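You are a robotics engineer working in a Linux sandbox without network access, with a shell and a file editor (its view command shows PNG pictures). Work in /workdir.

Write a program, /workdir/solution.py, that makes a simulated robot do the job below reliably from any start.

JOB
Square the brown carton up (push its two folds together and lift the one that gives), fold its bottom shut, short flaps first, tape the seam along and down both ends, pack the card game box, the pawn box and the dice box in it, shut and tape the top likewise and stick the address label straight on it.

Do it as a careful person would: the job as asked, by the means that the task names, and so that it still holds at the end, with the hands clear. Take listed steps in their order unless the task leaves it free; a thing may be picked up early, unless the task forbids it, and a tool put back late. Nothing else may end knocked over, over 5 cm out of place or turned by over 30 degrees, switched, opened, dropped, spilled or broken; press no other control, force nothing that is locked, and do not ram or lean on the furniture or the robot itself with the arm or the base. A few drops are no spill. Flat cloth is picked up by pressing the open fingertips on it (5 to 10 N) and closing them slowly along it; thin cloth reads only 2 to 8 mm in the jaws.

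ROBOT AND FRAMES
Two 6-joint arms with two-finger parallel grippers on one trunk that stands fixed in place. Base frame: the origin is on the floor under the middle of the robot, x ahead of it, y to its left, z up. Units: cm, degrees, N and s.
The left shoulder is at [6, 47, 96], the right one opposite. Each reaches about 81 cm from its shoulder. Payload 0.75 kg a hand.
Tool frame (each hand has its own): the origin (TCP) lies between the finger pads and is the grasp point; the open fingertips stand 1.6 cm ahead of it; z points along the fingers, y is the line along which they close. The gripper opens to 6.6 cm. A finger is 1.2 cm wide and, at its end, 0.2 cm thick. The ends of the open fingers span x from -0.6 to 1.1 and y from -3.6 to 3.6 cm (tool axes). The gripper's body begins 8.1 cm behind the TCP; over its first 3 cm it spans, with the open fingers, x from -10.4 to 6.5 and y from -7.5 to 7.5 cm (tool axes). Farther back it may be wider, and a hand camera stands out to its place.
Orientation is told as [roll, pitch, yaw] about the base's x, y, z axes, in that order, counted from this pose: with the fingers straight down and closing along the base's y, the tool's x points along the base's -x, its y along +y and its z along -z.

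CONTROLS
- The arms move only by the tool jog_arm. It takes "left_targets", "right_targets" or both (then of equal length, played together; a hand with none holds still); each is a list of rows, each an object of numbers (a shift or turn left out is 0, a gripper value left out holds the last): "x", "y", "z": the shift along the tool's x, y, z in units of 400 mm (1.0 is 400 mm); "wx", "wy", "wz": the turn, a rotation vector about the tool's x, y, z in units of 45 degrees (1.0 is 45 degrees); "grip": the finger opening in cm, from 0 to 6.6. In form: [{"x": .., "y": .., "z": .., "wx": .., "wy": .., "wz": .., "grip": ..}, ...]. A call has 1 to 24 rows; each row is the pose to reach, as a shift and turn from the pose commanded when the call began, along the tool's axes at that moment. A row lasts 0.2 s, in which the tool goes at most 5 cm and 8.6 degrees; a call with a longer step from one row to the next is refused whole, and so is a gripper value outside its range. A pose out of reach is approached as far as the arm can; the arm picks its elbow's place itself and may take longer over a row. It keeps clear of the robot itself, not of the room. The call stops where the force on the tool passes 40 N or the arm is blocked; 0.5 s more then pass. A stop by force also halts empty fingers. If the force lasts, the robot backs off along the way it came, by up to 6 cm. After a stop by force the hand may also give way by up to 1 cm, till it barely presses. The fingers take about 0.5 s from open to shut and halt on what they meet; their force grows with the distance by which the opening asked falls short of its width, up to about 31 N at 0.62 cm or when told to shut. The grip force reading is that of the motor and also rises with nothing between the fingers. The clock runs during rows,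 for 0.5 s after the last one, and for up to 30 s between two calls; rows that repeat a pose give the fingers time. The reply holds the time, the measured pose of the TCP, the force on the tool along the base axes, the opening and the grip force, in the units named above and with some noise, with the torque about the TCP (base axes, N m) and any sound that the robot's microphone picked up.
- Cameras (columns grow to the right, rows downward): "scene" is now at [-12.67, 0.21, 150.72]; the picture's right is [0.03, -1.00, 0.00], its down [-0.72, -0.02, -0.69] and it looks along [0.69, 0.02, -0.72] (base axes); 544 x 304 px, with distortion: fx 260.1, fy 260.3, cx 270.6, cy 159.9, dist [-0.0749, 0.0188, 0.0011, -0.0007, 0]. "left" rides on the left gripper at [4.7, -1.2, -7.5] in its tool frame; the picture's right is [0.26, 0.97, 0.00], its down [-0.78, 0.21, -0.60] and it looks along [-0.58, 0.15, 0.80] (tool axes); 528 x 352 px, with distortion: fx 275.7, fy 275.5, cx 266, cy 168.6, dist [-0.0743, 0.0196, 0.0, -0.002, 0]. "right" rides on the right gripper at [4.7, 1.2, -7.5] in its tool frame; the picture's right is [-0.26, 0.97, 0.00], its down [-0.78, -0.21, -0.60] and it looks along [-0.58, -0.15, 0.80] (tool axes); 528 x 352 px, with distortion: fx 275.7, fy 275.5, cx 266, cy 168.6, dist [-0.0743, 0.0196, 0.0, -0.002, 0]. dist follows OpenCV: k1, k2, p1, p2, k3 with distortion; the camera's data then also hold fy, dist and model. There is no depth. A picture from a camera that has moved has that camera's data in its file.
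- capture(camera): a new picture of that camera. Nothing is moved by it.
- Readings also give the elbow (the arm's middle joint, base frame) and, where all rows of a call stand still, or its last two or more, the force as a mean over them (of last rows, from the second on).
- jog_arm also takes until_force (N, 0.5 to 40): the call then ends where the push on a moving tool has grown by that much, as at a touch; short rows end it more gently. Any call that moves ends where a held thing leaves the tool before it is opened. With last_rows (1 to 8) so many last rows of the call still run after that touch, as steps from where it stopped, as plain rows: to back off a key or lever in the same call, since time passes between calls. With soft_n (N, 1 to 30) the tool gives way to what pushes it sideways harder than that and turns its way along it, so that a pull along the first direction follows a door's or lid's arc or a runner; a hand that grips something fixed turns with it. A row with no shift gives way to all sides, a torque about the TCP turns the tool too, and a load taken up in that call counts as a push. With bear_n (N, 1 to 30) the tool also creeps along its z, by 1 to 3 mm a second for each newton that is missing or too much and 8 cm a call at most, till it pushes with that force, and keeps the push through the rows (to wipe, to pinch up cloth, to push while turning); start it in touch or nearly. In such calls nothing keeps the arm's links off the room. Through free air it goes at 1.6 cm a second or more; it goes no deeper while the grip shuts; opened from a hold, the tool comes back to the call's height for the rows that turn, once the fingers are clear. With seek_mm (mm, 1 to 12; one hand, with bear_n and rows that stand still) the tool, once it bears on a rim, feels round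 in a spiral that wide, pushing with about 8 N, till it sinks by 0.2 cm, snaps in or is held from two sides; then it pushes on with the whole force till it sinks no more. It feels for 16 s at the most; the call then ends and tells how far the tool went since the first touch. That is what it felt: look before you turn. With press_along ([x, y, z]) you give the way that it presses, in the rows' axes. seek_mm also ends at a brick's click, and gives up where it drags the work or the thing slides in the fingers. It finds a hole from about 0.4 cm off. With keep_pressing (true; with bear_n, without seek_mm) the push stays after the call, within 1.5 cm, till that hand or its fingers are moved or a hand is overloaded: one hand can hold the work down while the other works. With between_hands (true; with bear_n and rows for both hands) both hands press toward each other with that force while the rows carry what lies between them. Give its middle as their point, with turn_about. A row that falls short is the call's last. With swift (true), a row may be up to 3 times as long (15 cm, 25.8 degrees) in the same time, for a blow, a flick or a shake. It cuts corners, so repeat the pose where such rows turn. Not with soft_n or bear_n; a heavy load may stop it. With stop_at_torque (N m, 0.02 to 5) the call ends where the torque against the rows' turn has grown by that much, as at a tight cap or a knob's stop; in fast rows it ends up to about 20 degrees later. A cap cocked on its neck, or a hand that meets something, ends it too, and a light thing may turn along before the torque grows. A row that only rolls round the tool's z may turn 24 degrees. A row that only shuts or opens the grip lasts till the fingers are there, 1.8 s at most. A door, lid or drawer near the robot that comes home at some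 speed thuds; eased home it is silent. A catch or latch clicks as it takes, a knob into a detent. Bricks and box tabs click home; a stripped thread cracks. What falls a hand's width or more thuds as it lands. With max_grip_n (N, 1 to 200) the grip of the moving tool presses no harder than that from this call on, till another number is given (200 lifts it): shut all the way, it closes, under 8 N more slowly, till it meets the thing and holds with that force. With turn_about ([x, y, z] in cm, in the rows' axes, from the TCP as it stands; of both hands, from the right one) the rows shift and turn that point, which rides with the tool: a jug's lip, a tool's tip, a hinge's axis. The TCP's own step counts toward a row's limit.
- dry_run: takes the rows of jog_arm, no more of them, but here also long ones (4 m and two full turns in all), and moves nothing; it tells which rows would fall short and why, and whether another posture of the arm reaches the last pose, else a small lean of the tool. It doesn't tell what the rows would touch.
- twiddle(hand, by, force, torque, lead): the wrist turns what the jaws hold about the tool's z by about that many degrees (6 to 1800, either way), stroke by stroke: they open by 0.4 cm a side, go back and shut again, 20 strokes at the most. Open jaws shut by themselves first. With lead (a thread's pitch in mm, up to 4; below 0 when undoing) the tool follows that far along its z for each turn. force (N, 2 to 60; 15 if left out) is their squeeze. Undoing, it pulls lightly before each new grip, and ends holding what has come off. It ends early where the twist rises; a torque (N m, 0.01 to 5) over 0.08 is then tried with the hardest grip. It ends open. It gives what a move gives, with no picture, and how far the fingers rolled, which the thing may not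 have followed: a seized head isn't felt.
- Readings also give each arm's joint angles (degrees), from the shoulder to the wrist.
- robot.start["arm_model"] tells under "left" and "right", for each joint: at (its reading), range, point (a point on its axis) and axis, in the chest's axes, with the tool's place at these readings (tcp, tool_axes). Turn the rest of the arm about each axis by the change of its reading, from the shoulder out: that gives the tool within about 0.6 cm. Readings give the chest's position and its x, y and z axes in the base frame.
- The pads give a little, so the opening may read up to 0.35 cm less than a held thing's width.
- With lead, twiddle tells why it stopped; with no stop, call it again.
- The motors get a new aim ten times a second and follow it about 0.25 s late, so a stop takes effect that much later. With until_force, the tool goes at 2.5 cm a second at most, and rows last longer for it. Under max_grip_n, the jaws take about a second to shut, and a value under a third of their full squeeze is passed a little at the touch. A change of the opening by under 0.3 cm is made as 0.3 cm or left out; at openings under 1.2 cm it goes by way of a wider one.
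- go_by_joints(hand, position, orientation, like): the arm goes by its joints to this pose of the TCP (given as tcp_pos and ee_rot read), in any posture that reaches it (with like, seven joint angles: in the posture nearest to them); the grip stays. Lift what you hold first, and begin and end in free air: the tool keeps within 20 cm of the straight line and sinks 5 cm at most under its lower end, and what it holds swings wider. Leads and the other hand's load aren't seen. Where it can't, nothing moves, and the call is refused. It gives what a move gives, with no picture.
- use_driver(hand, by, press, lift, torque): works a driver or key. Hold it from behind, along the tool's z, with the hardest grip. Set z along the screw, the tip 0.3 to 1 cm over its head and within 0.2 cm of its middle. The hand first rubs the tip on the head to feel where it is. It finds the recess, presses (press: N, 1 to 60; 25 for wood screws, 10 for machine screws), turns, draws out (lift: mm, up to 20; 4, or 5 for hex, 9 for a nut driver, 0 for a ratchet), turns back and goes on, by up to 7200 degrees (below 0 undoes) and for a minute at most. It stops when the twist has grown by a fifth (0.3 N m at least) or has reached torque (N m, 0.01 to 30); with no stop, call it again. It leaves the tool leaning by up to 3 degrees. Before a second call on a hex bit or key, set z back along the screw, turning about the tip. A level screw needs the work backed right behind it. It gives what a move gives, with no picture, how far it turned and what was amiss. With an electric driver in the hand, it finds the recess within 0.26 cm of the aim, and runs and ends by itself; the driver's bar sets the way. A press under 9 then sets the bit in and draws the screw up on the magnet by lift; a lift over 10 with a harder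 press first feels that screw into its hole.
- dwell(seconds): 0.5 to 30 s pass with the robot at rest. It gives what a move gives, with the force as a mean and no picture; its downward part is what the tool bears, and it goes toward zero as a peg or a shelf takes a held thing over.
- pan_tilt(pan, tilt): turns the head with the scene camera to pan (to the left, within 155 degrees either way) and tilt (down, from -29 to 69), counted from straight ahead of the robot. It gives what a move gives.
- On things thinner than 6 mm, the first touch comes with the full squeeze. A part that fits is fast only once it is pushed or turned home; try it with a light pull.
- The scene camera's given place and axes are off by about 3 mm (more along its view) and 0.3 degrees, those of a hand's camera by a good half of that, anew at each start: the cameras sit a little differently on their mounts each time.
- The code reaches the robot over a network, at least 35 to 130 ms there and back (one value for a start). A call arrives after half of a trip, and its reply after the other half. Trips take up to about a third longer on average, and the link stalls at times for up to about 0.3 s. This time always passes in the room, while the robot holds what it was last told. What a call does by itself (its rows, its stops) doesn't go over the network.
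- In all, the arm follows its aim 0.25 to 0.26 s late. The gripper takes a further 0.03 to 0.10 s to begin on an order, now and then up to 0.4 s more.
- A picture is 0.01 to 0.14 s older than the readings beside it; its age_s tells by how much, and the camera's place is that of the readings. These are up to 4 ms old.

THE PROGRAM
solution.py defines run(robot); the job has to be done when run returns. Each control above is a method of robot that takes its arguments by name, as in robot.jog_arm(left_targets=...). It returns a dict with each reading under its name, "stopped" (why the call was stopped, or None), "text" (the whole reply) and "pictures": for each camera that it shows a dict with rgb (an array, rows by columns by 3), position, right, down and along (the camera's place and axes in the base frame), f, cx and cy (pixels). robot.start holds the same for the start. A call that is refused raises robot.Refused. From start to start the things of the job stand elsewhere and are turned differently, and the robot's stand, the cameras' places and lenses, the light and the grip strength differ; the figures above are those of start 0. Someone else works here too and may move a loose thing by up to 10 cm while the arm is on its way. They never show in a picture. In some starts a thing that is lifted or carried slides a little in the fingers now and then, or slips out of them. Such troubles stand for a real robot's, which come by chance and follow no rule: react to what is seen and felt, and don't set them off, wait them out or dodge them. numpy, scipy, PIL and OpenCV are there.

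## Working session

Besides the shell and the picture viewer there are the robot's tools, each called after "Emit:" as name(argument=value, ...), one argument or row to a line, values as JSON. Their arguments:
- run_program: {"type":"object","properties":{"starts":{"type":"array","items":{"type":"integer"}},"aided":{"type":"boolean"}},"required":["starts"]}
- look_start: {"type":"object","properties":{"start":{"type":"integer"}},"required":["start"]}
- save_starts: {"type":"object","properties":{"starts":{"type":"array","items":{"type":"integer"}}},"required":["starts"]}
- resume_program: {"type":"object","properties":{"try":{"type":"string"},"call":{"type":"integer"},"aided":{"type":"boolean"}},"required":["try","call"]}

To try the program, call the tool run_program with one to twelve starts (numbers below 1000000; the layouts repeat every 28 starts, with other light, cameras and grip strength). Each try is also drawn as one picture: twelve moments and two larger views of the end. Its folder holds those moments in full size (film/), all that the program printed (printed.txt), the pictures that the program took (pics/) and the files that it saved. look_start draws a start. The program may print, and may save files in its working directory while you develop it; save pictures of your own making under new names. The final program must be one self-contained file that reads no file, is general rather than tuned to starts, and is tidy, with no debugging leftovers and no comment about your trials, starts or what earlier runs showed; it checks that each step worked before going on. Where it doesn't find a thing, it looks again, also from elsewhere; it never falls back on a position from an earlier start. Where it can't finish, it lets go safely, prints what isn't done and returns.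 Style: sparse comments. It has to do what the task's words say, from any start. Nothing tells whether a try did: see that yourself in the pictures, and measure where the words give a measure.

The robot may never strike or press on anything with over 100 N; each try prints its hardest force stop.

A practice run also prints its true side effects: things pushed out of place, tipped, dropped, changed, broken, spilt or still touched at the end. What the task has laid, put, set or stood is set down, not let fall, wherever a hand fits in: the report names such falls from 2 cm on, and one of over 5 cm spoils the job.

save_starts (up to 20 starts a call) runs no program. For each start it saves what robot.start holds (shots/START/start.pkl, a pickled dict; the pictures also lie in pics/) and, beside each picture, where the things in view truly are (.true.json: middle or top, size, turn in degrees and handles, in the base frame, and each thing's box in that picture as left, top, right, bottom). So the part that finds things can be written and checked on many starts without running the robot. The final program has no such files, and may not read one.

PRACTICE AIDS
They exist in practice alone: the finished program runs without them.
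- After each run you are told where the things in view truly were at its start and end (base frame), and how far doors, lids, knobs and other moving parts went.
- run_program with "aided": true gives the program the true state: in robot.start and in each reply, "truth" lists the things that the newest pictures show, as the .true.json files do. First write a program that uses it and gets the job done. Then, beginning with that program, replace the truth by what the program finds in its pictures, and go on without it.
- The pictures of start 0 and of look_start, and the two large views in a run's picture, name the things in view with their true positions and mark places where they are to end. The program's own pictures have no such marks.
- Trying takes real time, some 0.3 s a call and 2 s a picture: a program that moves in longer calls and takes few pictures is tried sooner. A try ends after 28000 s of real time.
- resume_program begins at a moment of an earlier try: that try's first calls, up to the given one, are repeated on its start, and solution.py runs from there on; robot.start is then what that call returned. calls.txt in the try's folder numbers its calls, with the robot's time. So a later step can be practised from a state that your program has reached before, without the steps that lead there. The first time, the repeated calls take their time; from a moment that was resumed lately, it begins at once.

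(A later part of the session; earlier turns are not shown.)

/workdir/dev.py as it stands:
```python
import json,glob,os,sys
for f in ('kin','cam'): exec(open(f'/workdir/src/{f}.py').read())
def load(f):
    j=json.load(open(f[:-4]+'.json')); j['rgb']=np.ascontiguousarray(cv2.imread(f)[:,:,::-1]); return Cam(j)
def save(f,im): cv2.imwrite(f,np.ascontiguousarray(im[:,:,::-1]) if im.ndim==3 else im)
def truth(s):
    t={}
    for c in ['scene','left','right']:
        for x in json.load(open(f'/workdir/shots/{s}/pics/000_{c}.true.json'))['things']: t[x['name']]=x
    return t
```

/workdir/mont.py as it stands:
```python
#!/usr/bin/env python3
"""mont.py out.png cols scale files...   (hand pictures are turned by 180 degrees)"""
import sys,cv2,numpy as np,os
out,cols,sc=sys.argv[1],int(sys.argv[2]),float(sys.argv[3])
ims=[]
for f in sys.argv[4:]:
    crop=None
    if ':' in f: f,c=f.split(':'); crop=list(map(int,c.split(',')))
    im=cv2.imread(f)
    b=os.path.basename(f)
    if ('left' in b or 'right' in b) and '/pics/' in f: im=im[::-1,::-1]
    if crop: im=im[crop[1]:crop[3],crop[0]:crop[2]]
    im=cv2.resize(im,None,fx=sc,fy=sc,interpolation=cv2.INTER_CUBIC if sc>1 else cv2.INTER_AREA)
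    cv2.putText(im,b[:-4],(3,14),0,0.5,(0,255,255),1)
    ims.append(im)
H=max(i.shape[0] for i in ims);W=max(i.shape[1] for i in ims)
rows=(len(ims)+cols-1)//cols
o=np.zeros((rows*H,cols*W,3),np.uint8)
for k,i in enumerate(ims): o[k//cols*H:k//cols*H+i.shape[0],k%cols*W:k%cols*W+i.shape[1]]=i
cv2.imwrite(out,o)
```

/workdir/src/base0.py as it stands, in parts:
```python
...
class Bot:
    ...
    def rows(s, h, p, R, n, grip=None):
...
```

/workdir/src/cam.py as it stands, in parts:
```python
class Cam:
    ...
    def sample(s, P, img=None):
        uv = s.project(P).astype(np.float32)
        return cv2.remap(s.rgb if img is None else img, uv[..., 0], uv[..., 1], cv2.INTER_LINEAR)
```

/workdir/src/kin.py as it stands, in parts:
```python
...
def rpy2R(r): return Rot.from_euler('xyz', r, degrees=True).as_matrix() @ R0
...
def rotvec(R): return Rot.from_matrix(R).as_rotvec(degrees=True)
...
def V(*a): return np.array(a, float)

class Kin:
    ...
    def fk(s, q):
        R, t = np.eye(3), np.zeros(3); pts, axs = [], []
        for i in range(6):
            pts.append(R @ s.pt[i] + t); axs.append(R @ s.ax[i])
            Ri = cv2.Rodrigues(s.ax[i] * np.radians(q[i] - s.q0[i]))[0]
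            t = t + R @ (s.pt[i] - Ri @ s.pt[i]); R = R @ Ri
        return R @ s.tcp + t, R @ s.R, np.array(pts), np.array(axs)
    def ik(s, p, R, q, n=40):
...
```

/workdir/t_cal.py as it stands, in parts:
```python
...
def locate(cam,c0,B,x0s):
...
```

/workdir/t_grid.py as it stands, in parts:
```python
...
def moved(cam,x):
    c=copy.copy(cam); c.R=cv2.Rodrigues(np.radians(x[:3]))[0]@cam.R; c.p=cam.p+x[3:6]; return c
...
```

```bash
cd /workdir; cat > t_fit.py <<'E'
from dev import *
np.set_printoptions(linewidth=200,suppress=True,precision=2)
for s in (0,4):
    d=pickle.load(open(f'tmp/cal{s}.pkl','rb'))
    for h in ('right','left'):
        k=Kin(d['start'],h); rows=[]
        for l in d['log']:
            if l['h']!=h: continue
            q=np.array(l['read'][h+'_joint angles'])[[0,1,3,4,5,6]]
            p=np.array(l['read'][h+'_tcp_pos']); R=rpy2R(l['read'][h+'_ee_rot']); pf,Rf,pts,axs=k.fk(q)
            x=l['x']; cam=Cam(l['pic']); dp=x[3:]+np.cross(np.radians(x[:3]),p-cam.p)
            rows.append((q,p,R,pts,axs,x[:3],dp))
            print(s,h,p,'fk-read',pf-p,rotvec(Rf@R.T),'tcp err',dp,'rot',x[:3],'in joints',np.linalg.solve(np.vstack([np.cross(axs,p-pts).T,axs.T]),np.r_[dp,np.radians(x[:3])])*57.3)
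        for name,fn in (('base',lambda r:np.eye(3)),('joints',lambda r:r[4].T),('base+tool',lambda r:np.c_[np.eye(3),r[2]]),('base+joints',lambda r:np.c_[np.eye(3),r[4].T]),('all',lambda r:np.c_[np.eye(3),r[4].T,r[2]])):
            A=np.vstack([fn(r) for r in rows]); y=np.hstack([r[5] for r in rows])
            c=np.linalg.solve(A.T@A+1e-3*np.eye(A.shape[1]),A.T@y); print('   ',name,round(np.std(y-A@c),2),c)
E
python3 t_fit.py
```

```text
0 right [ 39.73 -44.82  99.81] fk-read [-0.01 -0.01  0.01] [-0.04  0.01  0.12] tcp err [-0.13 -0.1  -0.13] rot [-0.65 -1.42 -2.14] in joints [-0.25 -1.15  1.5   0.15 -1.8   2.  ]
0 right [ 39.88 -44.42  89.71] fk-read [ 0.02 -0.    0.05] [-0.04 -0.07 -0.  ] tcp err [-0.07 -0.08 -0.01] rot [-0.3  -1.31 -2.43] in joints [-0.17 -0.97  1.23  0.1  -1.62  2.21]
0 right [ 34.76 -29.95  99.54] fk-read [ 0.02 -0.01  0.02] [-0.   -0.03 -0.02] tcp err [-0.12  0.15  0.02] rot [ 0.27 -1.24 -2.4 ] in joints [ 0.25 -1.02  1.08  0.13 -1.52  2.54]
0 right [ 44.66 -34.94 100.13] fk-read [ 0.02 -0.02  0.02] [-0.09 -0.06  0.06] tcp err [-0.02  0.05  0.06] rot [ 0.53 -1.33 -2.44] in joints [ 0.01 -0.99  1.25  0.14 -1.71  2.41]
0 right [ 45.03 -30.01  95.1 ] fk-read [ 0.   -0.04 -0.01] [0.06 0.01 0.02] tcp err [ 0.05  0.1  -0.15] rot [-0.07 -1.26 -2.46] in joints [-0.04 -0.86  1.42  0.28 -2.03  2.24]
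0 right [ 44.86 -24.99  99.26] fk-read [-0.01  0.01  0.02] [0.01 0.11 0.06] tcp err [-0.17  0.17  0.05] rot [ 0.69 -1.07 -2.36] in joints [ 0.24 -1.06  1.48  0.12 -1.72  2.57]
0 right [39.7  -5.27 99.96] fk-read [-0.02 -0.02  0.01] [-0.11  0.03  0.05] tcp err [-0.23  0.26  0.1 ] rot [ 0.91 -0.3  -2.58] in joints [ 0.5  -1.08  1.76 -0.2  -2.26  2.69]
0 right [41.44  2.3  96.39] fk-read [-0.02  0.01  0.03] [-0.02  0.08  0.06] tcp err [0.13 0.53 0.86] rot [ 1.24 -0.76 -2.63] in joints [ 0.27 -3.92  6.31 -0.28 -4.75  0.55]
0 right [ 42.72 -28.2  102.76] fk-read [ 0.    0.03 -0.04] [0.07 0.06 0.01] tcp err [-0.13  0.24  0.1 ] rot [ 0.94 -1.13 -2.35] in joints [ 0.21 -0.91  1.05  0.34 -1.42  2.63]
0 right [ 25.01 -40.09  95.74] fk-read [ 0.04 -0.01  0.06] [ 0.04 -0.08  0.03] tcp err [-0.24  0.27  0.01] rot [ 1.12 -1.51 -2.07] in joints [ 1.06 -1.22  0.82 -0.11 -0.77  3.41]
0 right [ 43.25 -48.91  99.48] fk-read [-0.   -0.01 -0.01] [ 0.05  0.   -0.01] tcp err [-0.01  0.01  0.06] rot [ 0.37 -1.47 -2.35] in joints [-0.17 -0.9   1.02  0.36 -1.48  2.17]
0 right [ 29.01 -45.83 104.  ] fk-read [ 0.01 -0.01 -0.02] [-0.08  0.02  0.  ] tcp err [-0.13 -0.03 -0.15] rot [-0.81 -1.35 -2.2 ] in joints [-0.13 -1.12  1.06  0.05 -1.38  2.18]
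    base 0.43 [ 0.35 -1.18 -2.37]
    joints 0.18 [-0.99 -0.33 -0.33  0.04 -0.79  1.38]
    base+tool 0.3 [ 0.7  -1.24 -0.25  0.08 -0.1   2.21]
    base+joints 0.17 [ 0.18  0.29 -0.51 -0.51 -0.5  -0.5  -0.22 -0.65  1.39]
    all 0.14 [ 0.3   0.45 -0.49 -0.49 -0.58 -0.58 -0.29 -0.58  0.32  0.16 -0.11  1.13]
0 left [ 34.56  20.31 100.2 ] fk-read [0.01 0.01 0.05] [-0.    0.02 -0.  ] tcp err [-0.   -0.03  0.41] rot [-3.21  2.12  1.22] in joints [-1.75 -0.33  0.2   3.59  0.12 -1.04]
0 left [35.17 15.15 91.01] fk-read [ 0.05  0.01 -0.01] [-0.   -0.04  0.01] tcp err [ 0.01 -0.04  0.36] rot [-2.73  2.4   2.03] in joints [-1.64 -0.35  0.15  3.76  0.15 -0.92]
0 left [ 39.84  10.02 100.13] fk-read [-0.03 -0.03  0.05] [-0.01  0.01 -0.09] tcp err [-0.04  0.06  0.54] rot [-2.98  2.29  0.75] in joints [-1.47 -0.56  0.54  3.74 -0.07 -0.7 ]
0 left [45.   19.77 99.37] fk-read [-0.    0.01  0.02] [ 0.03 -0.09 -0.04] tcp err [-0.19 -0.05  0.23] rot [-3.19  2.14  1.07] in joints [-1.44 -0.36  0.17  3.84  0.14 -0.55]
0 left [43.22  5.02 96.89] fk-read [-0.05 -0.05  0.01] [-0.07 -0.03 -0.03] tcp err [0.12 0.23 0.7 ] rot [-2.85  2.22 -0.18] in joints [-1.42 -0.83  1.12  3.68 -0.29 -0.68]
0 left [ 45.53  14.32 100.43] fk-read [ 0.   -0.02  0.  ] [-0.06 -0.   -0.04] tcp err [0.08 0.34 0.19] rot [-2.69  2.21  1.55] in joints [-1.56 -0.38  0.09  3.89  0.18 -0.8 ]
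0 left [ 51.67  19.1  104.33] fk-read [0.02 0.01 0.06] [-0.05 -0.04  0.03] tcp err [-0.19  0.35 -0.18] rot [-2.84  2.24  0.77] in joints [-1.52 -0.61  0.69  3.78 -0.12 -0.53]
0 left [ 51.7   19.13 104.35] fk-read [ 0.03  0.02 -0.01] [-0.    0.03  0.07] tcp err [-0.18  0.37 -0.18] rot [-2.86  2.27  0.79] in joints [-1.55 -0.6   0.66  3.82 -0.1  -0.54]
    base 0.37 [-2.92  2.24  1.  ]
    joints 0.06 [-1.38 -0.18 -0.18  3.76  0.29 -0.53]
    base+tool 0.37 [-2.95  2.25  1.37 -0.05  0.07  0.37]
    base+joints 0.03 [-0.51  0.03  0.69 -0.69 -0.04 -0.04  3.35  0.32 -0.5 ]
    all 0.03 [-0.37  0.15  0.64 -0.64 -0.14 -0.14  3.38  0.33 -0.19  0.01 -0.05  0.22]
4 right [ 39.61 -45.03  99.83] fk-read [0.02 0.03 0.02] [ 0.02  0.01 -0.03] tcp err [ 0.08 -0.28 -0.14] rot [-3.35 -1.96  1.41] in joints [ 1.37 -1.    1.1  -3.22 -1.95  0.58]
4 right [ 40.03 -44.88  89.62] fk-read [ 0.01  0.01 -0.01] [-0.05  0.01 -0.03] tcp err [ 0.14 -0.27 -0.04] rot [-2.84 -1.96  2.32] in joints [ 1.33 -0.88  1.04 -3.22 -2.01  0.57]
4 right [ 35.   -30.14  99.38] fk-read [0.01 0.02 0.04] [ 0.08 -0.05 -0.04] tcp err [ 0.19 -0.04 -0.07] rot [-2.24 -3.09  1.34] in joints [ 1.74 -0.79  0.72 -3.28 -1.75  0.99]
4 right [ 44.65 -34.97 100.16] fk-read [ 0.   -0.    0.03] [ 0.03 -0.04 -0.05] tcp err [0.17 0.   0.12] rot [-2.4  -2.63  1.22] in joints [ 1.45 -0.92  1.   -3.09 -1.91  0.66]
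4 right [ 44.93 -30.1   95.17] fk-read [ 0.01  0.03 -0.  ] [-0.05  0.05  0.01] tcp err [ 0.15  0.04 -0.17] rot [-2.48 -2.56  1.22] in joints [ 1.38 -0.67  0.84 -3.04 -1.8   0.56]
4 right [ 44.94 -25.16  99.64] fk-read [0.03 0.03 0.02] [-0.02 -0.03 -0.04] tcp err [0.08 0.21 0.12] rot [-2.22 -2.99  1.11] in joints [ 1.7  -0.76  0.87 -3.4  -1.67  0.91]
4 right [ 39.72  -5.13 100.29] fk-read [-0.01  0.04  0.01] [ 0.09 -0.01  0.03] tcp err [-0.27  0.45 -0.17] rot [-1.29 -3.62  0.5 ] in joints [ 1.9  -0.77  1.29 -3.73 -2.41  1.  ]
4 right [41.45  2.16 96.87] fk-read [-0.03  0.03  0.04] [0.07 0.03 0.08] tcp err [-0.19  0.69 -0.45] rot [-1.32 -3.04 -0.66] in joints [ 1.56 -3.83  7.57 -3.76 -4.95 -1.42]
4 right [ 42.35 -28.45 103.07] fk-read [ 0.03  0.03 -0.04] [ 0.03 -0.04  0.03] tcp err [0.16 0.22 0.19] rot [-2.17 -2.75  1.04] in joints [ 1.73 -0.52  0.47 -3.22 -1.26  0.93]
4 right [ 24.79 -40.19  96.  ] fk-read [0.04 0.03 0.02] [-0.03 -0.09  0.06] tcp err [0.44 0.02 0.32] rot [-1.75 -3.25  2.03] in joints [ 2.61 -0.88  0.49 -3.59 -1.    1.97]
4 right [ 42.8  -49.13  99.78] fk-read [0.03 0.05 0.04] [-0.04 -0.14 -0.02] tcp err [ 0.16 -0.23  0.27] rot [-2.88 -1.41  1.48] in joints [ 1.18 -0.77  0.56 -2.92 -1.27  0.35]
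4 right [ 28.56 -45.82 104.19] fk-read [-0.02  0.03 -0.02] [-0.02  0.03  0.03] tcp err [ 0.07 -0.56 -0.19] rot [-3.32 -1.89  1.12] in joints [ 1.24 -0.99  0.79 -3.15 -1.67  0.52]
    base 0.67 [-2.35 -2.6   1.18]
    joints 0.14 [ 0.96 -0.23 -0.23 -3.3  -1.21  0.22]
    base+tool 0.65 [-2.42 -2.49  1.59 -0.2  -0.27  0.39]
    base+joints 0.12 [-0.   -0.48  0.57  0.57  0.05  0.05 -3.12 -1.35  0.37]
    all 0.05 [ 0.02 -0.31  0.67  0.67 -0.05 -0.05 -3.13 -1.22  0.29  0.04 -0.22  0.29]
4 left [35.04 20.17 99.97] fk-read [ 0.01  0.04 -0.01] [-0.04  0.09  0.04] tcp err [ 0.28  0.31 -0.23] rot [ 3.96 -0.66  1.31] in joints [ 0.81  1.14 -1.42 -2.82  1.55  2.99]
4 left [35.18 14.98 90.35] fk-read [0.02 0.02 0.03] [ 0.01 -0.09 -0.04] tcp err [ 0.3   0.14 -0.18] rot [ 3.29 -0.93  0.83] in joints [ 0.87  1.24 -1.79 -2.93  1.82  3.02]
4 left [39.89 10.17 99.86] fk-read [ 0.02  0.06 -0.03] [0.06 0.11 0.09] tcp err [ 0.18  0.03 -0.31] rot [ 3.51 -0.28  1.7 ] in joints [ 0.9   1.7  -2.69 -2.74  2.37  3.29]
4 left [45.04 19.87 99.19] fk-read [ 0.    0.03 -0.04] [-0.02  0.1   0.05] tcp err [-0.06 -0.01 -0.07] rot [ 3.44 -0.55  2.01] in joints [ 1.34  1.08 -1.59 -3.08  2.01  3.52]
4 left [43.34  5.53 96.51] fk-read [ 0.02  0.01 -0.07] [-0.04  0.07  0.02] tcp err [-0.28  0.18 -0.87] rot [4.52 0.38 2.48] in joints [ 0.98  4.85 -8.42 -2.19  5.47  5.12]
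4 left [ 45.53  14.63 100.41] fk-read [-0.01  0.01 -0.04] [ 0.08 -0.   -0.01] tcp err [ 0.35  0.02 -0.15] rot [ 1.87 -0.2   1.27] in joints [ 0.59  1.18 -1.66 -2.65  1.7   2.47]
4 left [ 51.93  19.23 104.67] fk-read [-0.03 -0.01 -0.03] [ 0.06  0.03 -0.01] tcp err [-0.01  0.42  0.06] rot [ 1.97 -1.01  2.6 ] in joints [ 0.76  0.23 -0.16 -3.1   1.17  3.07]
4 left [ 51.94  19.22 104.72] fk-read [-0.03 -0.04  0.02] [-0.01  0.08 -0.09] tcp err [-0.01  0.42  0.06] rot [ 1.96 -1.    2.6 ] in joints [ 0.76  0.25 -0.19 -3.09  1.18  3.07]
    base 0.71 [ 3.07 -0.53  1.85]
    joints 0.21 [ 1.11  0.08  0.08 -2.97  1.26  3.31]
    base+tool 0.42 [ 3.23 -0.76 -1.4   0.28 -0.06 -3.4 ]
    base+joints 0.2 [ 0.63  1.37 -0.57  0.57 -0.66 -0.66 -3.34  1.28  3.36]
    all 0.16 [-0.4  -0.05 -0.65  0.65  0.21  0.21 -3.34  1.3   1.84  0.27  0.05 -1.68]
```

```bash
cd /workdir; cat > t_gun.py <<'E'
from t_cal import *
c0=V(47.5,-17.5,75.9); a=np.radians(-96.6); B=np.array([V(np.cos(a),np.sin(a),0),V(-np.sin(a),np.cos(a),0)])
cams={}
for n in ('008','010','013','015','017','021','023'):
    cam=load(f'runs/004_start0/pics/{n}_right.png'); sc,x,k=locate(cam,c0,B,[V(0,-1.3,-2.3,0,0,0)]); print(n,np.round(x,2),k); cams[n]=moved(cam,x)
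d=pickle.load(open('tmp/cal0.pkl','rb'))
for i in (1,2,10,11,12): cams[i]=moved(Cam(d['log'][i]['pic']),d['log'][i]['x'])
cam=load(f'runs/003_start0/pics/010_right.png'); sc,x,k=locate(cam,c0,B,[V(0,-1.3,-2.3,0,0,0)]); cams['a']=moved(cam,x); print(np.round(x,2),k)
pickle.dump({k:c.__dict__ for k,c in cams.items()},open('tmp/guncams.pkl','wb'))
def rect(cam,z,x0,x1,y0,y1,S):
    x,y=np.meshgrid(np.arange(x1,x0,-1/S),np.arange(y0,y1,1/S))
    im=cam.sample(np.stack([x,y,0*x+z],-1)); im=(255*(im/255.)**.6).astype(np.uint8)
    for k in range(x0,x1+1,2):
        cv2.line(im,(int((x1-k)*S),0),(int((x1-k)*S),im.shape[0]),(0,255,0) if k%10==0 else (0,120,0),1); cv2.putText(im,str(k),(int((x1-k)*S)+2,12),0,.4,(255,255,0),1)
    for k in range(y0,y1+1,2):
        cv2.line(im,(0,int((k-y0)*S)),(im.shape[1],int((k-y0)*S)),(0,255,0) if k%10==0 else (0,120,0),1); cv2.putText(im,str(k),(2,int((k-y0)*S)+12),0,.4,(255,255,0),1)
    return im
o=[rect(cams[k],z,26,62,-56,-40,24) for k,z in ((1,81.4),('013',81.4),('021',81.4),('a',81.4),(1,80.2),(1,76.2))]
save('tmp/m.png',np.vstack([np.hstack(o[i:i+2]) for i in (0,2,4)]))
E
python3 t_gun.py
```

```text
008 [ 0.44 -1.22 -2.47 -0.06  0.06  0.06] [67, 62, 18, 25]
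010 [ 0.99 -1.53 -1.92 -0.12  0.05  0.11] [15, 21, 3, 14]
013 [ 0.01 -0.14 -2.73 -0.08 -0.31  0.01] [75, 58, 19, 18]
015 [ 0.03 -0.02 -2.73 -0.13 -0.34  0.04] [78, 81, 31, 28]
017 [ 1.31 -1.59 -1.98 -0.26  0.18  0.12] [34, 33, 9, 10]
021 [-0.26 -1.36 -2.38 -0.35 -0.03 -0.03] [52, 89, 4, 58]
023 [-0.94 -2.77 -2.77 -0.88  0.19 -0.21] [11, 41, 0, 68]
[-0.71 -1.4  -2.32 -0.26  0.04 -0.21] [43, 38, 13, 21]
```

View /workdir/tmp/m.png

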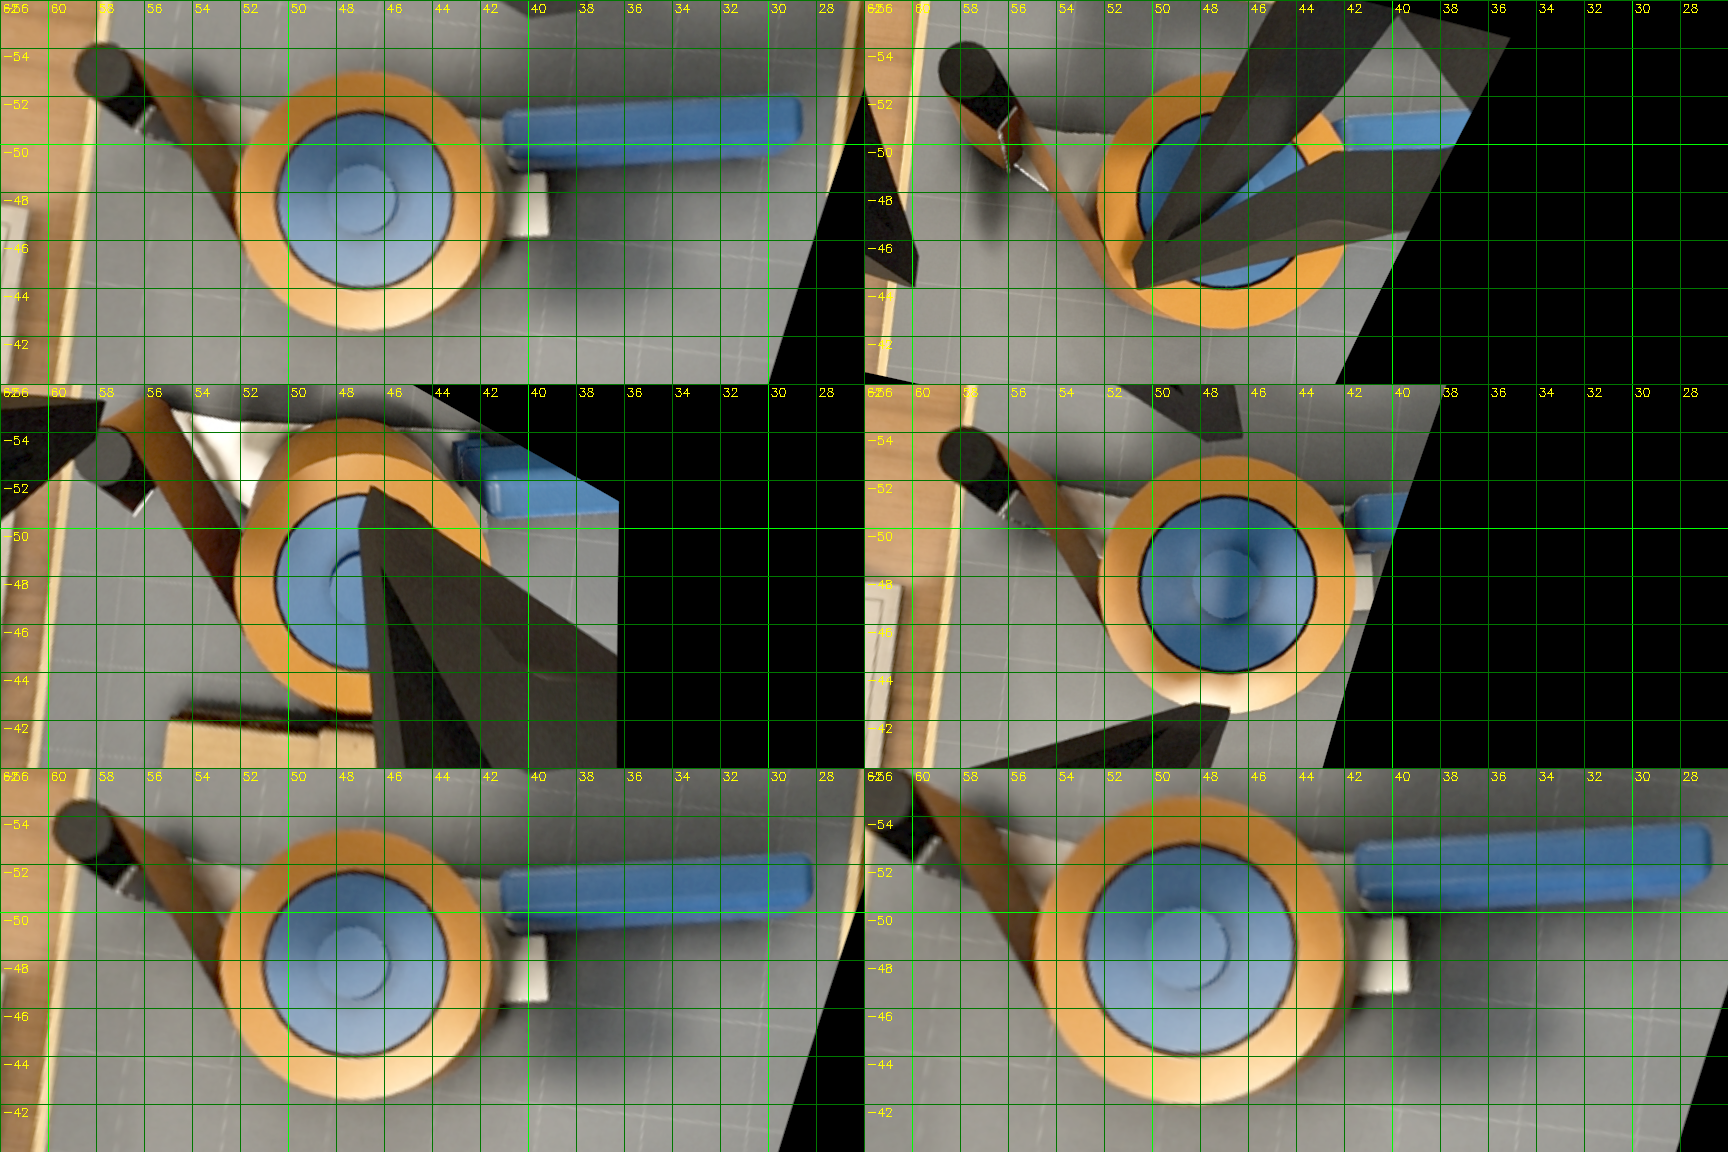

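```bash
cd /workdir
cat > t_fit2.py <<'E'
from dev import *
from scipy.optimize import least_squares
np.set_printoptions(linewidth=200,suppress=True,precision=2)
def grav(pts,axs,p):
    m=[(0.8,(pts[1]+pts[2])/2,2),(0.6,(pts[2]+pts[4])/2,3),(0.4,pts[4],4),(0.8,(pts[4]+p)/2,6)]
    return np.array([sum(np.cross(c-pts[j],V(0,0,-9.8*w/100))@axs[j] for w,c,n in m if j<n) for j in range(6)])
for s in (0,4):
  d=pickle.load(open(f'tmp/cal{s}.pkl','rb')); c0=np.array(truth(s)['packing board']['centre'])
  for mode in ('off','sag','sag+base','sag+scale'):
    def res(x,show=False):
        out=[];pr=[]
        for hi,h in enumerate(('right','left')):
            k=K[h]; y=x[3+hi*30:33+hi*30]
            for l in d['log']:
                if l['h']!=h: continue
                q,p,R,pts,axs,cam,g=l['c']; xx=l['x']
                dq=y[:6]+(y[12:18]*g if mode!='off' else 0)+(y[24:30]*(q-V(20,20,90,0,80,0))/100 if 'scale' in mode else 0)
                w=dq@axs+R@y[6:9]; dp=np.radians(dq)@np.cross(axs,cam.p-pts)+R@y[9:12]
                if 'base' in mode: w=w+y[18:21]; dp=dp+y[21:24]+np.cross(np.radians(y[18:21]),cam.p-pts[1])
                wm=xx[:3]+Z*x[2]; pm=xx[3:]+V(x[0],x[1],0)+np.cross(Z*np.radians(x[2]),cam.p-c0)
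                out.append(np.r_[(w-wm)/.1,(dp-pm)/.06])
            pr.append(y/np.r_[[3]*6,[.2]*3,[.2]*3,[.3]*6,[.5]*6,[1]*6])
        out=np.array(out)
        if show: print(s,mode,'rms rot',round(out[:,:3].std()*.1,3),'pos',round(out[:,3:].std()*.06,3),'board',x[:3]); print('   R',x[3:33]);print('   L',x[33:])
        return np.r_[out.ravel(),np.hstack(pr),x[:3]/.5]
    K={h:Kin(d['start'],h) for h in ('right','left')}
    for l in d['log'][1:]:
        h=l['h']; q=np.array(l['read'][h+'_joint angles'])[[0,1,3,4,5,6]]; p,R,pts,axs=K[h].fk(q); l['c']=(q,p,R,pts,axs,Cam(l['pic']),grav(pts,axs,p))
    x=least_squares(res,np.zeros(63)).x; res(x,True)
E
python3 t_fit2.py
```

```text
0 off rms rot 0.15 pos 0.087 board [0.29 0.04 0.31]
   R [-0.04 -0.38 -0.01  0.18 -1.06  1.95  0.09 -0.13  0.01  0.04 -0.06  0.17 -0.    0.   -0.    0.    0.   -0.    0.    0.   -0.   -0.    0.   -0.   -0.   -0.   -0.    0.    0.    0.  ]
   L [-1.6  -0.33  0.02  3.76  0.26 -0.44  0.02 -0.05  0.01 -0.09  0.01  0.06  0.    0.    0.    0.    0.    0.    0.    0.    0.    0.    0.    0.    0.    0.    0.    0.    0.    0.  ]
0 sag rms rot 0.129 pos 0.074 board [0.38 0.12 0.39]
   R [ 0.04  0.49 -0.76  0.16 -1.19  1.96  0.08 -0.13  0.02  0.03 -0.08  0.09 -0.   -0.08  0.13 -0.08 -0.42  0.   -0.   -0.    0.    0.   -0.    0.   -0.    0.   -0.    0.    0.   -0.  ]
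   L [-1.71 -0.47 -0.11  3.76  0.27 -0.47  0.03 -0.05  0.01 -0.09  0.01  0.07  0.    0.01  0.04  0.2  -0.03 -0.    0.    0.    0.    0.    0.    0.    0.    0.    0.    0.    0.    0.  ]
0 sag+base rms rot 0.125 pos 0.071 board [ 0.23 -0.04  0.21]
   R [-0.12  0.47 -1.33 -0.06 -1.15  2.02  0.1  -0.12  0.02  0.03 -0.09  0.1   0.   -0.07  0.25 -0.13 -0.35  0.    0.24  0.04 -0.   -0.28  0.04 -0.01  0.    0.    0.   -0.   -0.   -0.  ]
   L [-1.32 -0.39 -0.16  3.47  0.32 -0.29  0.03 -0.07  0.   -0.09  0.01  0.01  0.    0.01  0.02  0.06  0.01 -0.   -0.23  0.18  0.04  0.06  0.01 -0.08  0.    0.    0.    0.    0.    0.  ]
0 sag+scale rms rot 0.075 pos 0.053 board [0.35 0.14 0.34]
   R [ 0.08 -2.73  0.36  0.17 -1.3   2.05  0.09 -0.11  0.01 -0.   -0.06  0.01  0.    0.35 -0.09  0.02 -0.5   0.    0.    0.   -0.    0.   -0.   -0.    0.43 -3.55  0.55 -0.11 -0.35  0.05]
   L [-1.83 -0.2   0.23  3.77  0.27 -0.55  0.04 -0.03  0.01 -0.09  0.02  0.09 -0.   -0.03 -0.05  0.05 -0.15 -0.   -0.    0.   -0.   -0.    0.   -0.    0.52 -0.22 -0.51 -0.43 -0.37  0.  ]
4 off rms rot 0.121 pos 0.062 board [0.27 0.05 0.29]
   R [ 1.44  0.03 -0.21 -3.24 -1.41  0.37  0.05 -0.22  0.01  0.04 -0.04  0.   -0.    0.   -0.   -0.   -0.   -0.    0.   -0.   -0.   -0.    0.   -0.    0.    0.   -0.    0.   -0.   -0.  ]
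   L [ 0.78  1.11 -1.3  -3.05  1.6   3.29  0.23  0.09 -0.   -0.23 -0.12 -0.13  0.    0.    0.    0.    0.    0.    0.    0.    0.    0.    0.    0.    0.    0.    0.    0.    0.    0.  ]
4 sag rms rot 0.089 pos 0.059 board [0.19 0.09 0.32]
   R [ 1.52 -0.22 -0.28 -3.22 -1.39  0.41  0.05 -0.23  0.01  0.04 -0.03  0.02  0.    0.02  0.03  0.2   0.   -0.   -0.    0.   -0.    0.   -0.    0.    0.   -0.    0.    0.    0.   -0.  ]
   L [ 0.78 -0.39 -0.38 -3.03  1.56  3.32  0.17  0.08  0.   -0.24 -0.13 -0.07 -0.    0.15 -0.14 -0.14  0.19  0.    0.    0.    0.    0.    0.    0.    0.    0.    0.    0.    0.    0.  ]
4 sag+base rms rot 0.082 pos 0.055 board [0.14 0.03 0.1 ]
   R [ 1.26  0.02  0.07 -3.12 -1.39  0.41  0.05 -0.2   0.01  0.04 -0.03 -0.05 -0.    0.02 -0.03  0.01 -0.06 -0.    0.   -0.34  0.04 -0.16  0.07 -0.09 -0.    0.    0.   -0.    0.    0.  ]
   L [ 0.83 -0.54 -0.18 -3.26  1.56  3.18  0.15  0.1   0.   -0.24 -0.11 -0.04  0.    0.15 -0.18 -0.1   0.17  0.   -0.13  0.23 -0.02  0.02 -0.1   0.02  0.    0.    0.    0.    0.    0.  ]
4 sag+scale rms rot 0.073 pos 0.054 board [0.13 0.08 0.32]
   R [ 1.52 -0.15 -0.17 -3.21 -1.51  0.4   0.05 -0.24  0.01  0.03 -0.03 -0.02  0.    0.    0.06  0.06 -0.01 -0.   -0.    0.    0.   -0.    0.   -0.    0.42  0.32  0.08 -0.4   0.13  0.04]
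   L [ 0.9   1.9  -0.89 -3.03  1.6   3.37  0.12  0.07 -0.   -0.22 -0.09  0.   -0.   -0.15 -0.06 -0.06  0.13  0.    0.   -0.    0.   -0.    0.    0.   -0.37  1.25 -0.99  0.5  -0.31 -0.03]
```

```bash
cd /workdir; python3 - <<'E'
from dev import *
np.set_printoptions(linewidth=200,suppress=True,precision=2)
for s in (0,4):
  d=pickle.load(open(f'tmp/cal{s}.pkl','rb'))
  for h in ('right','left'):
    k=Kin(d['start'],h); prev=None
    for l in d['log'][1:]:
        if l['h']!=h: continue
        q=np.array(l['read'][h+'_joint angles'])[[0,1,3,4,5,6]]
        qc,e=k.ik(*l['cmd'],q)
        if e>0.1 or np.abs(q-qc).max()>8: prev=None; break
        if prev is not None: print(s,h,'err',q-qc,'moved',np.round(qc-prev),'F',l['read'][h+'_ft_force'])
        prev=qc
E
```

```text
0 right err [ 0.24  0.96 -0.65  1.32  1.05 -0.27] moved [  0.  -3.  22.  -1. -34.   0.] F [5.3, 0.8, -1.5]
0 right err [-0.03  0.48  0.4   0.45  0.1  -0.3 ] moved [ 25.  -8. -10.   4.  17.  24.] F [0.9, 1.2, -2.8]
0 right err [-0.12 -0.35  0.19  0.62  0.53 -0.17] moved [-11.   8. -11.  -5.  -6. -70.] F [-4.6, 0.0, -1.2]
0 right err [-0.37  0.03 -0.15  0.64  0.22  0.02] moved [  3.  18. -16.   7.  16. -27.] F [-5.9, -1.7, -1.0]
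0 right err [-0.21  0.48  0.66  0.74 -0.34 -0.66] moved [  9. -10.   4.  -7. -13. 159.] F [-0.9, -0.9, -2.3]
0 right err [ 0.04 -0.65  1.05  0.    0.03  0.09] moved [ 17.   9. -12.  14. -11. -46.] F [-3.9, -3.4, -1.0]
0 left err [-0.47 -1.07 -0.33  0.23  0.71 -0.73] moved [  8.   6.   9.  -5. -23.   5.] F [0.5, -0.8, 1.4]
0 left err [ 0.18 -0.38  0.28 -0.08 -0.01  0.4 ] moved [ -3.   6. -29.   8.  16. -45.] F [-5.9, 4.6, -2.4]
0 left err [-0.01  1.1  -0.59  0.54  0.46  0.43] moved [ -7.  -7.  10. -15.  -4. -52.] F [7.2, -4.8, 1.9]
4 right err [-0.41  1.1  -0.58  1.13  0.55 -0.93] moved [  0.  -3.  22.  -1. -34.   0.] F [5.5, 0.0, -1.0]
4 right err [-0.4   0.64  0.45  0.36 -0.31 -0.68] moved [ 25.  -8. -10.   4.  17.  24.] F [0.8, -0.2, -2.3]
4 right err [-0.18 -0.62  0.48  0.74  0.21  0.16] moved [-11.   8. -11.  -5.  -6. -70.] F [-4.7, -0.7, -1.0]
4 right err [-0.24 -0.55  0.53  0.36 -0.38  0.04] moved [  3.  18. -16.   7.  16. -27.] F [-5.1, -2.0, -1.0]
4 right err [-0.51  0.03  0.62  0.86 -0.43 -0.86] moved [  9. -10.   4.  -7. -13. 159.] F [-2.3, -1.0, -2.2]
4 right err [ 0.15 -0.58  0.37  0.01  0.24  0.5 ] moved [ 17.   9. -12.  14. -11. -46.] F [-4.3, -3.4, -1.1]
4 left err [-0.2  -0.21 -0.45  0.02  0.37 -0.26] moved [  8.   6.   9.  -5. -23.   5.] F [-0.2, -0.9, 1.2]
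4 left err [ 0.05 -0.38  0.89 -0.48 -0.31  0.37] moved [ -3.   6. -29.   8.  16. -45.] F [-4.1, 4.6, -1.1]
4 left err [-0.03  1.22 -0.31  0.24  0.26  0.31] moved [ -7.  -7.  10. -15.  -4. -52.] F [7.1, -4.8, 1.2]
```

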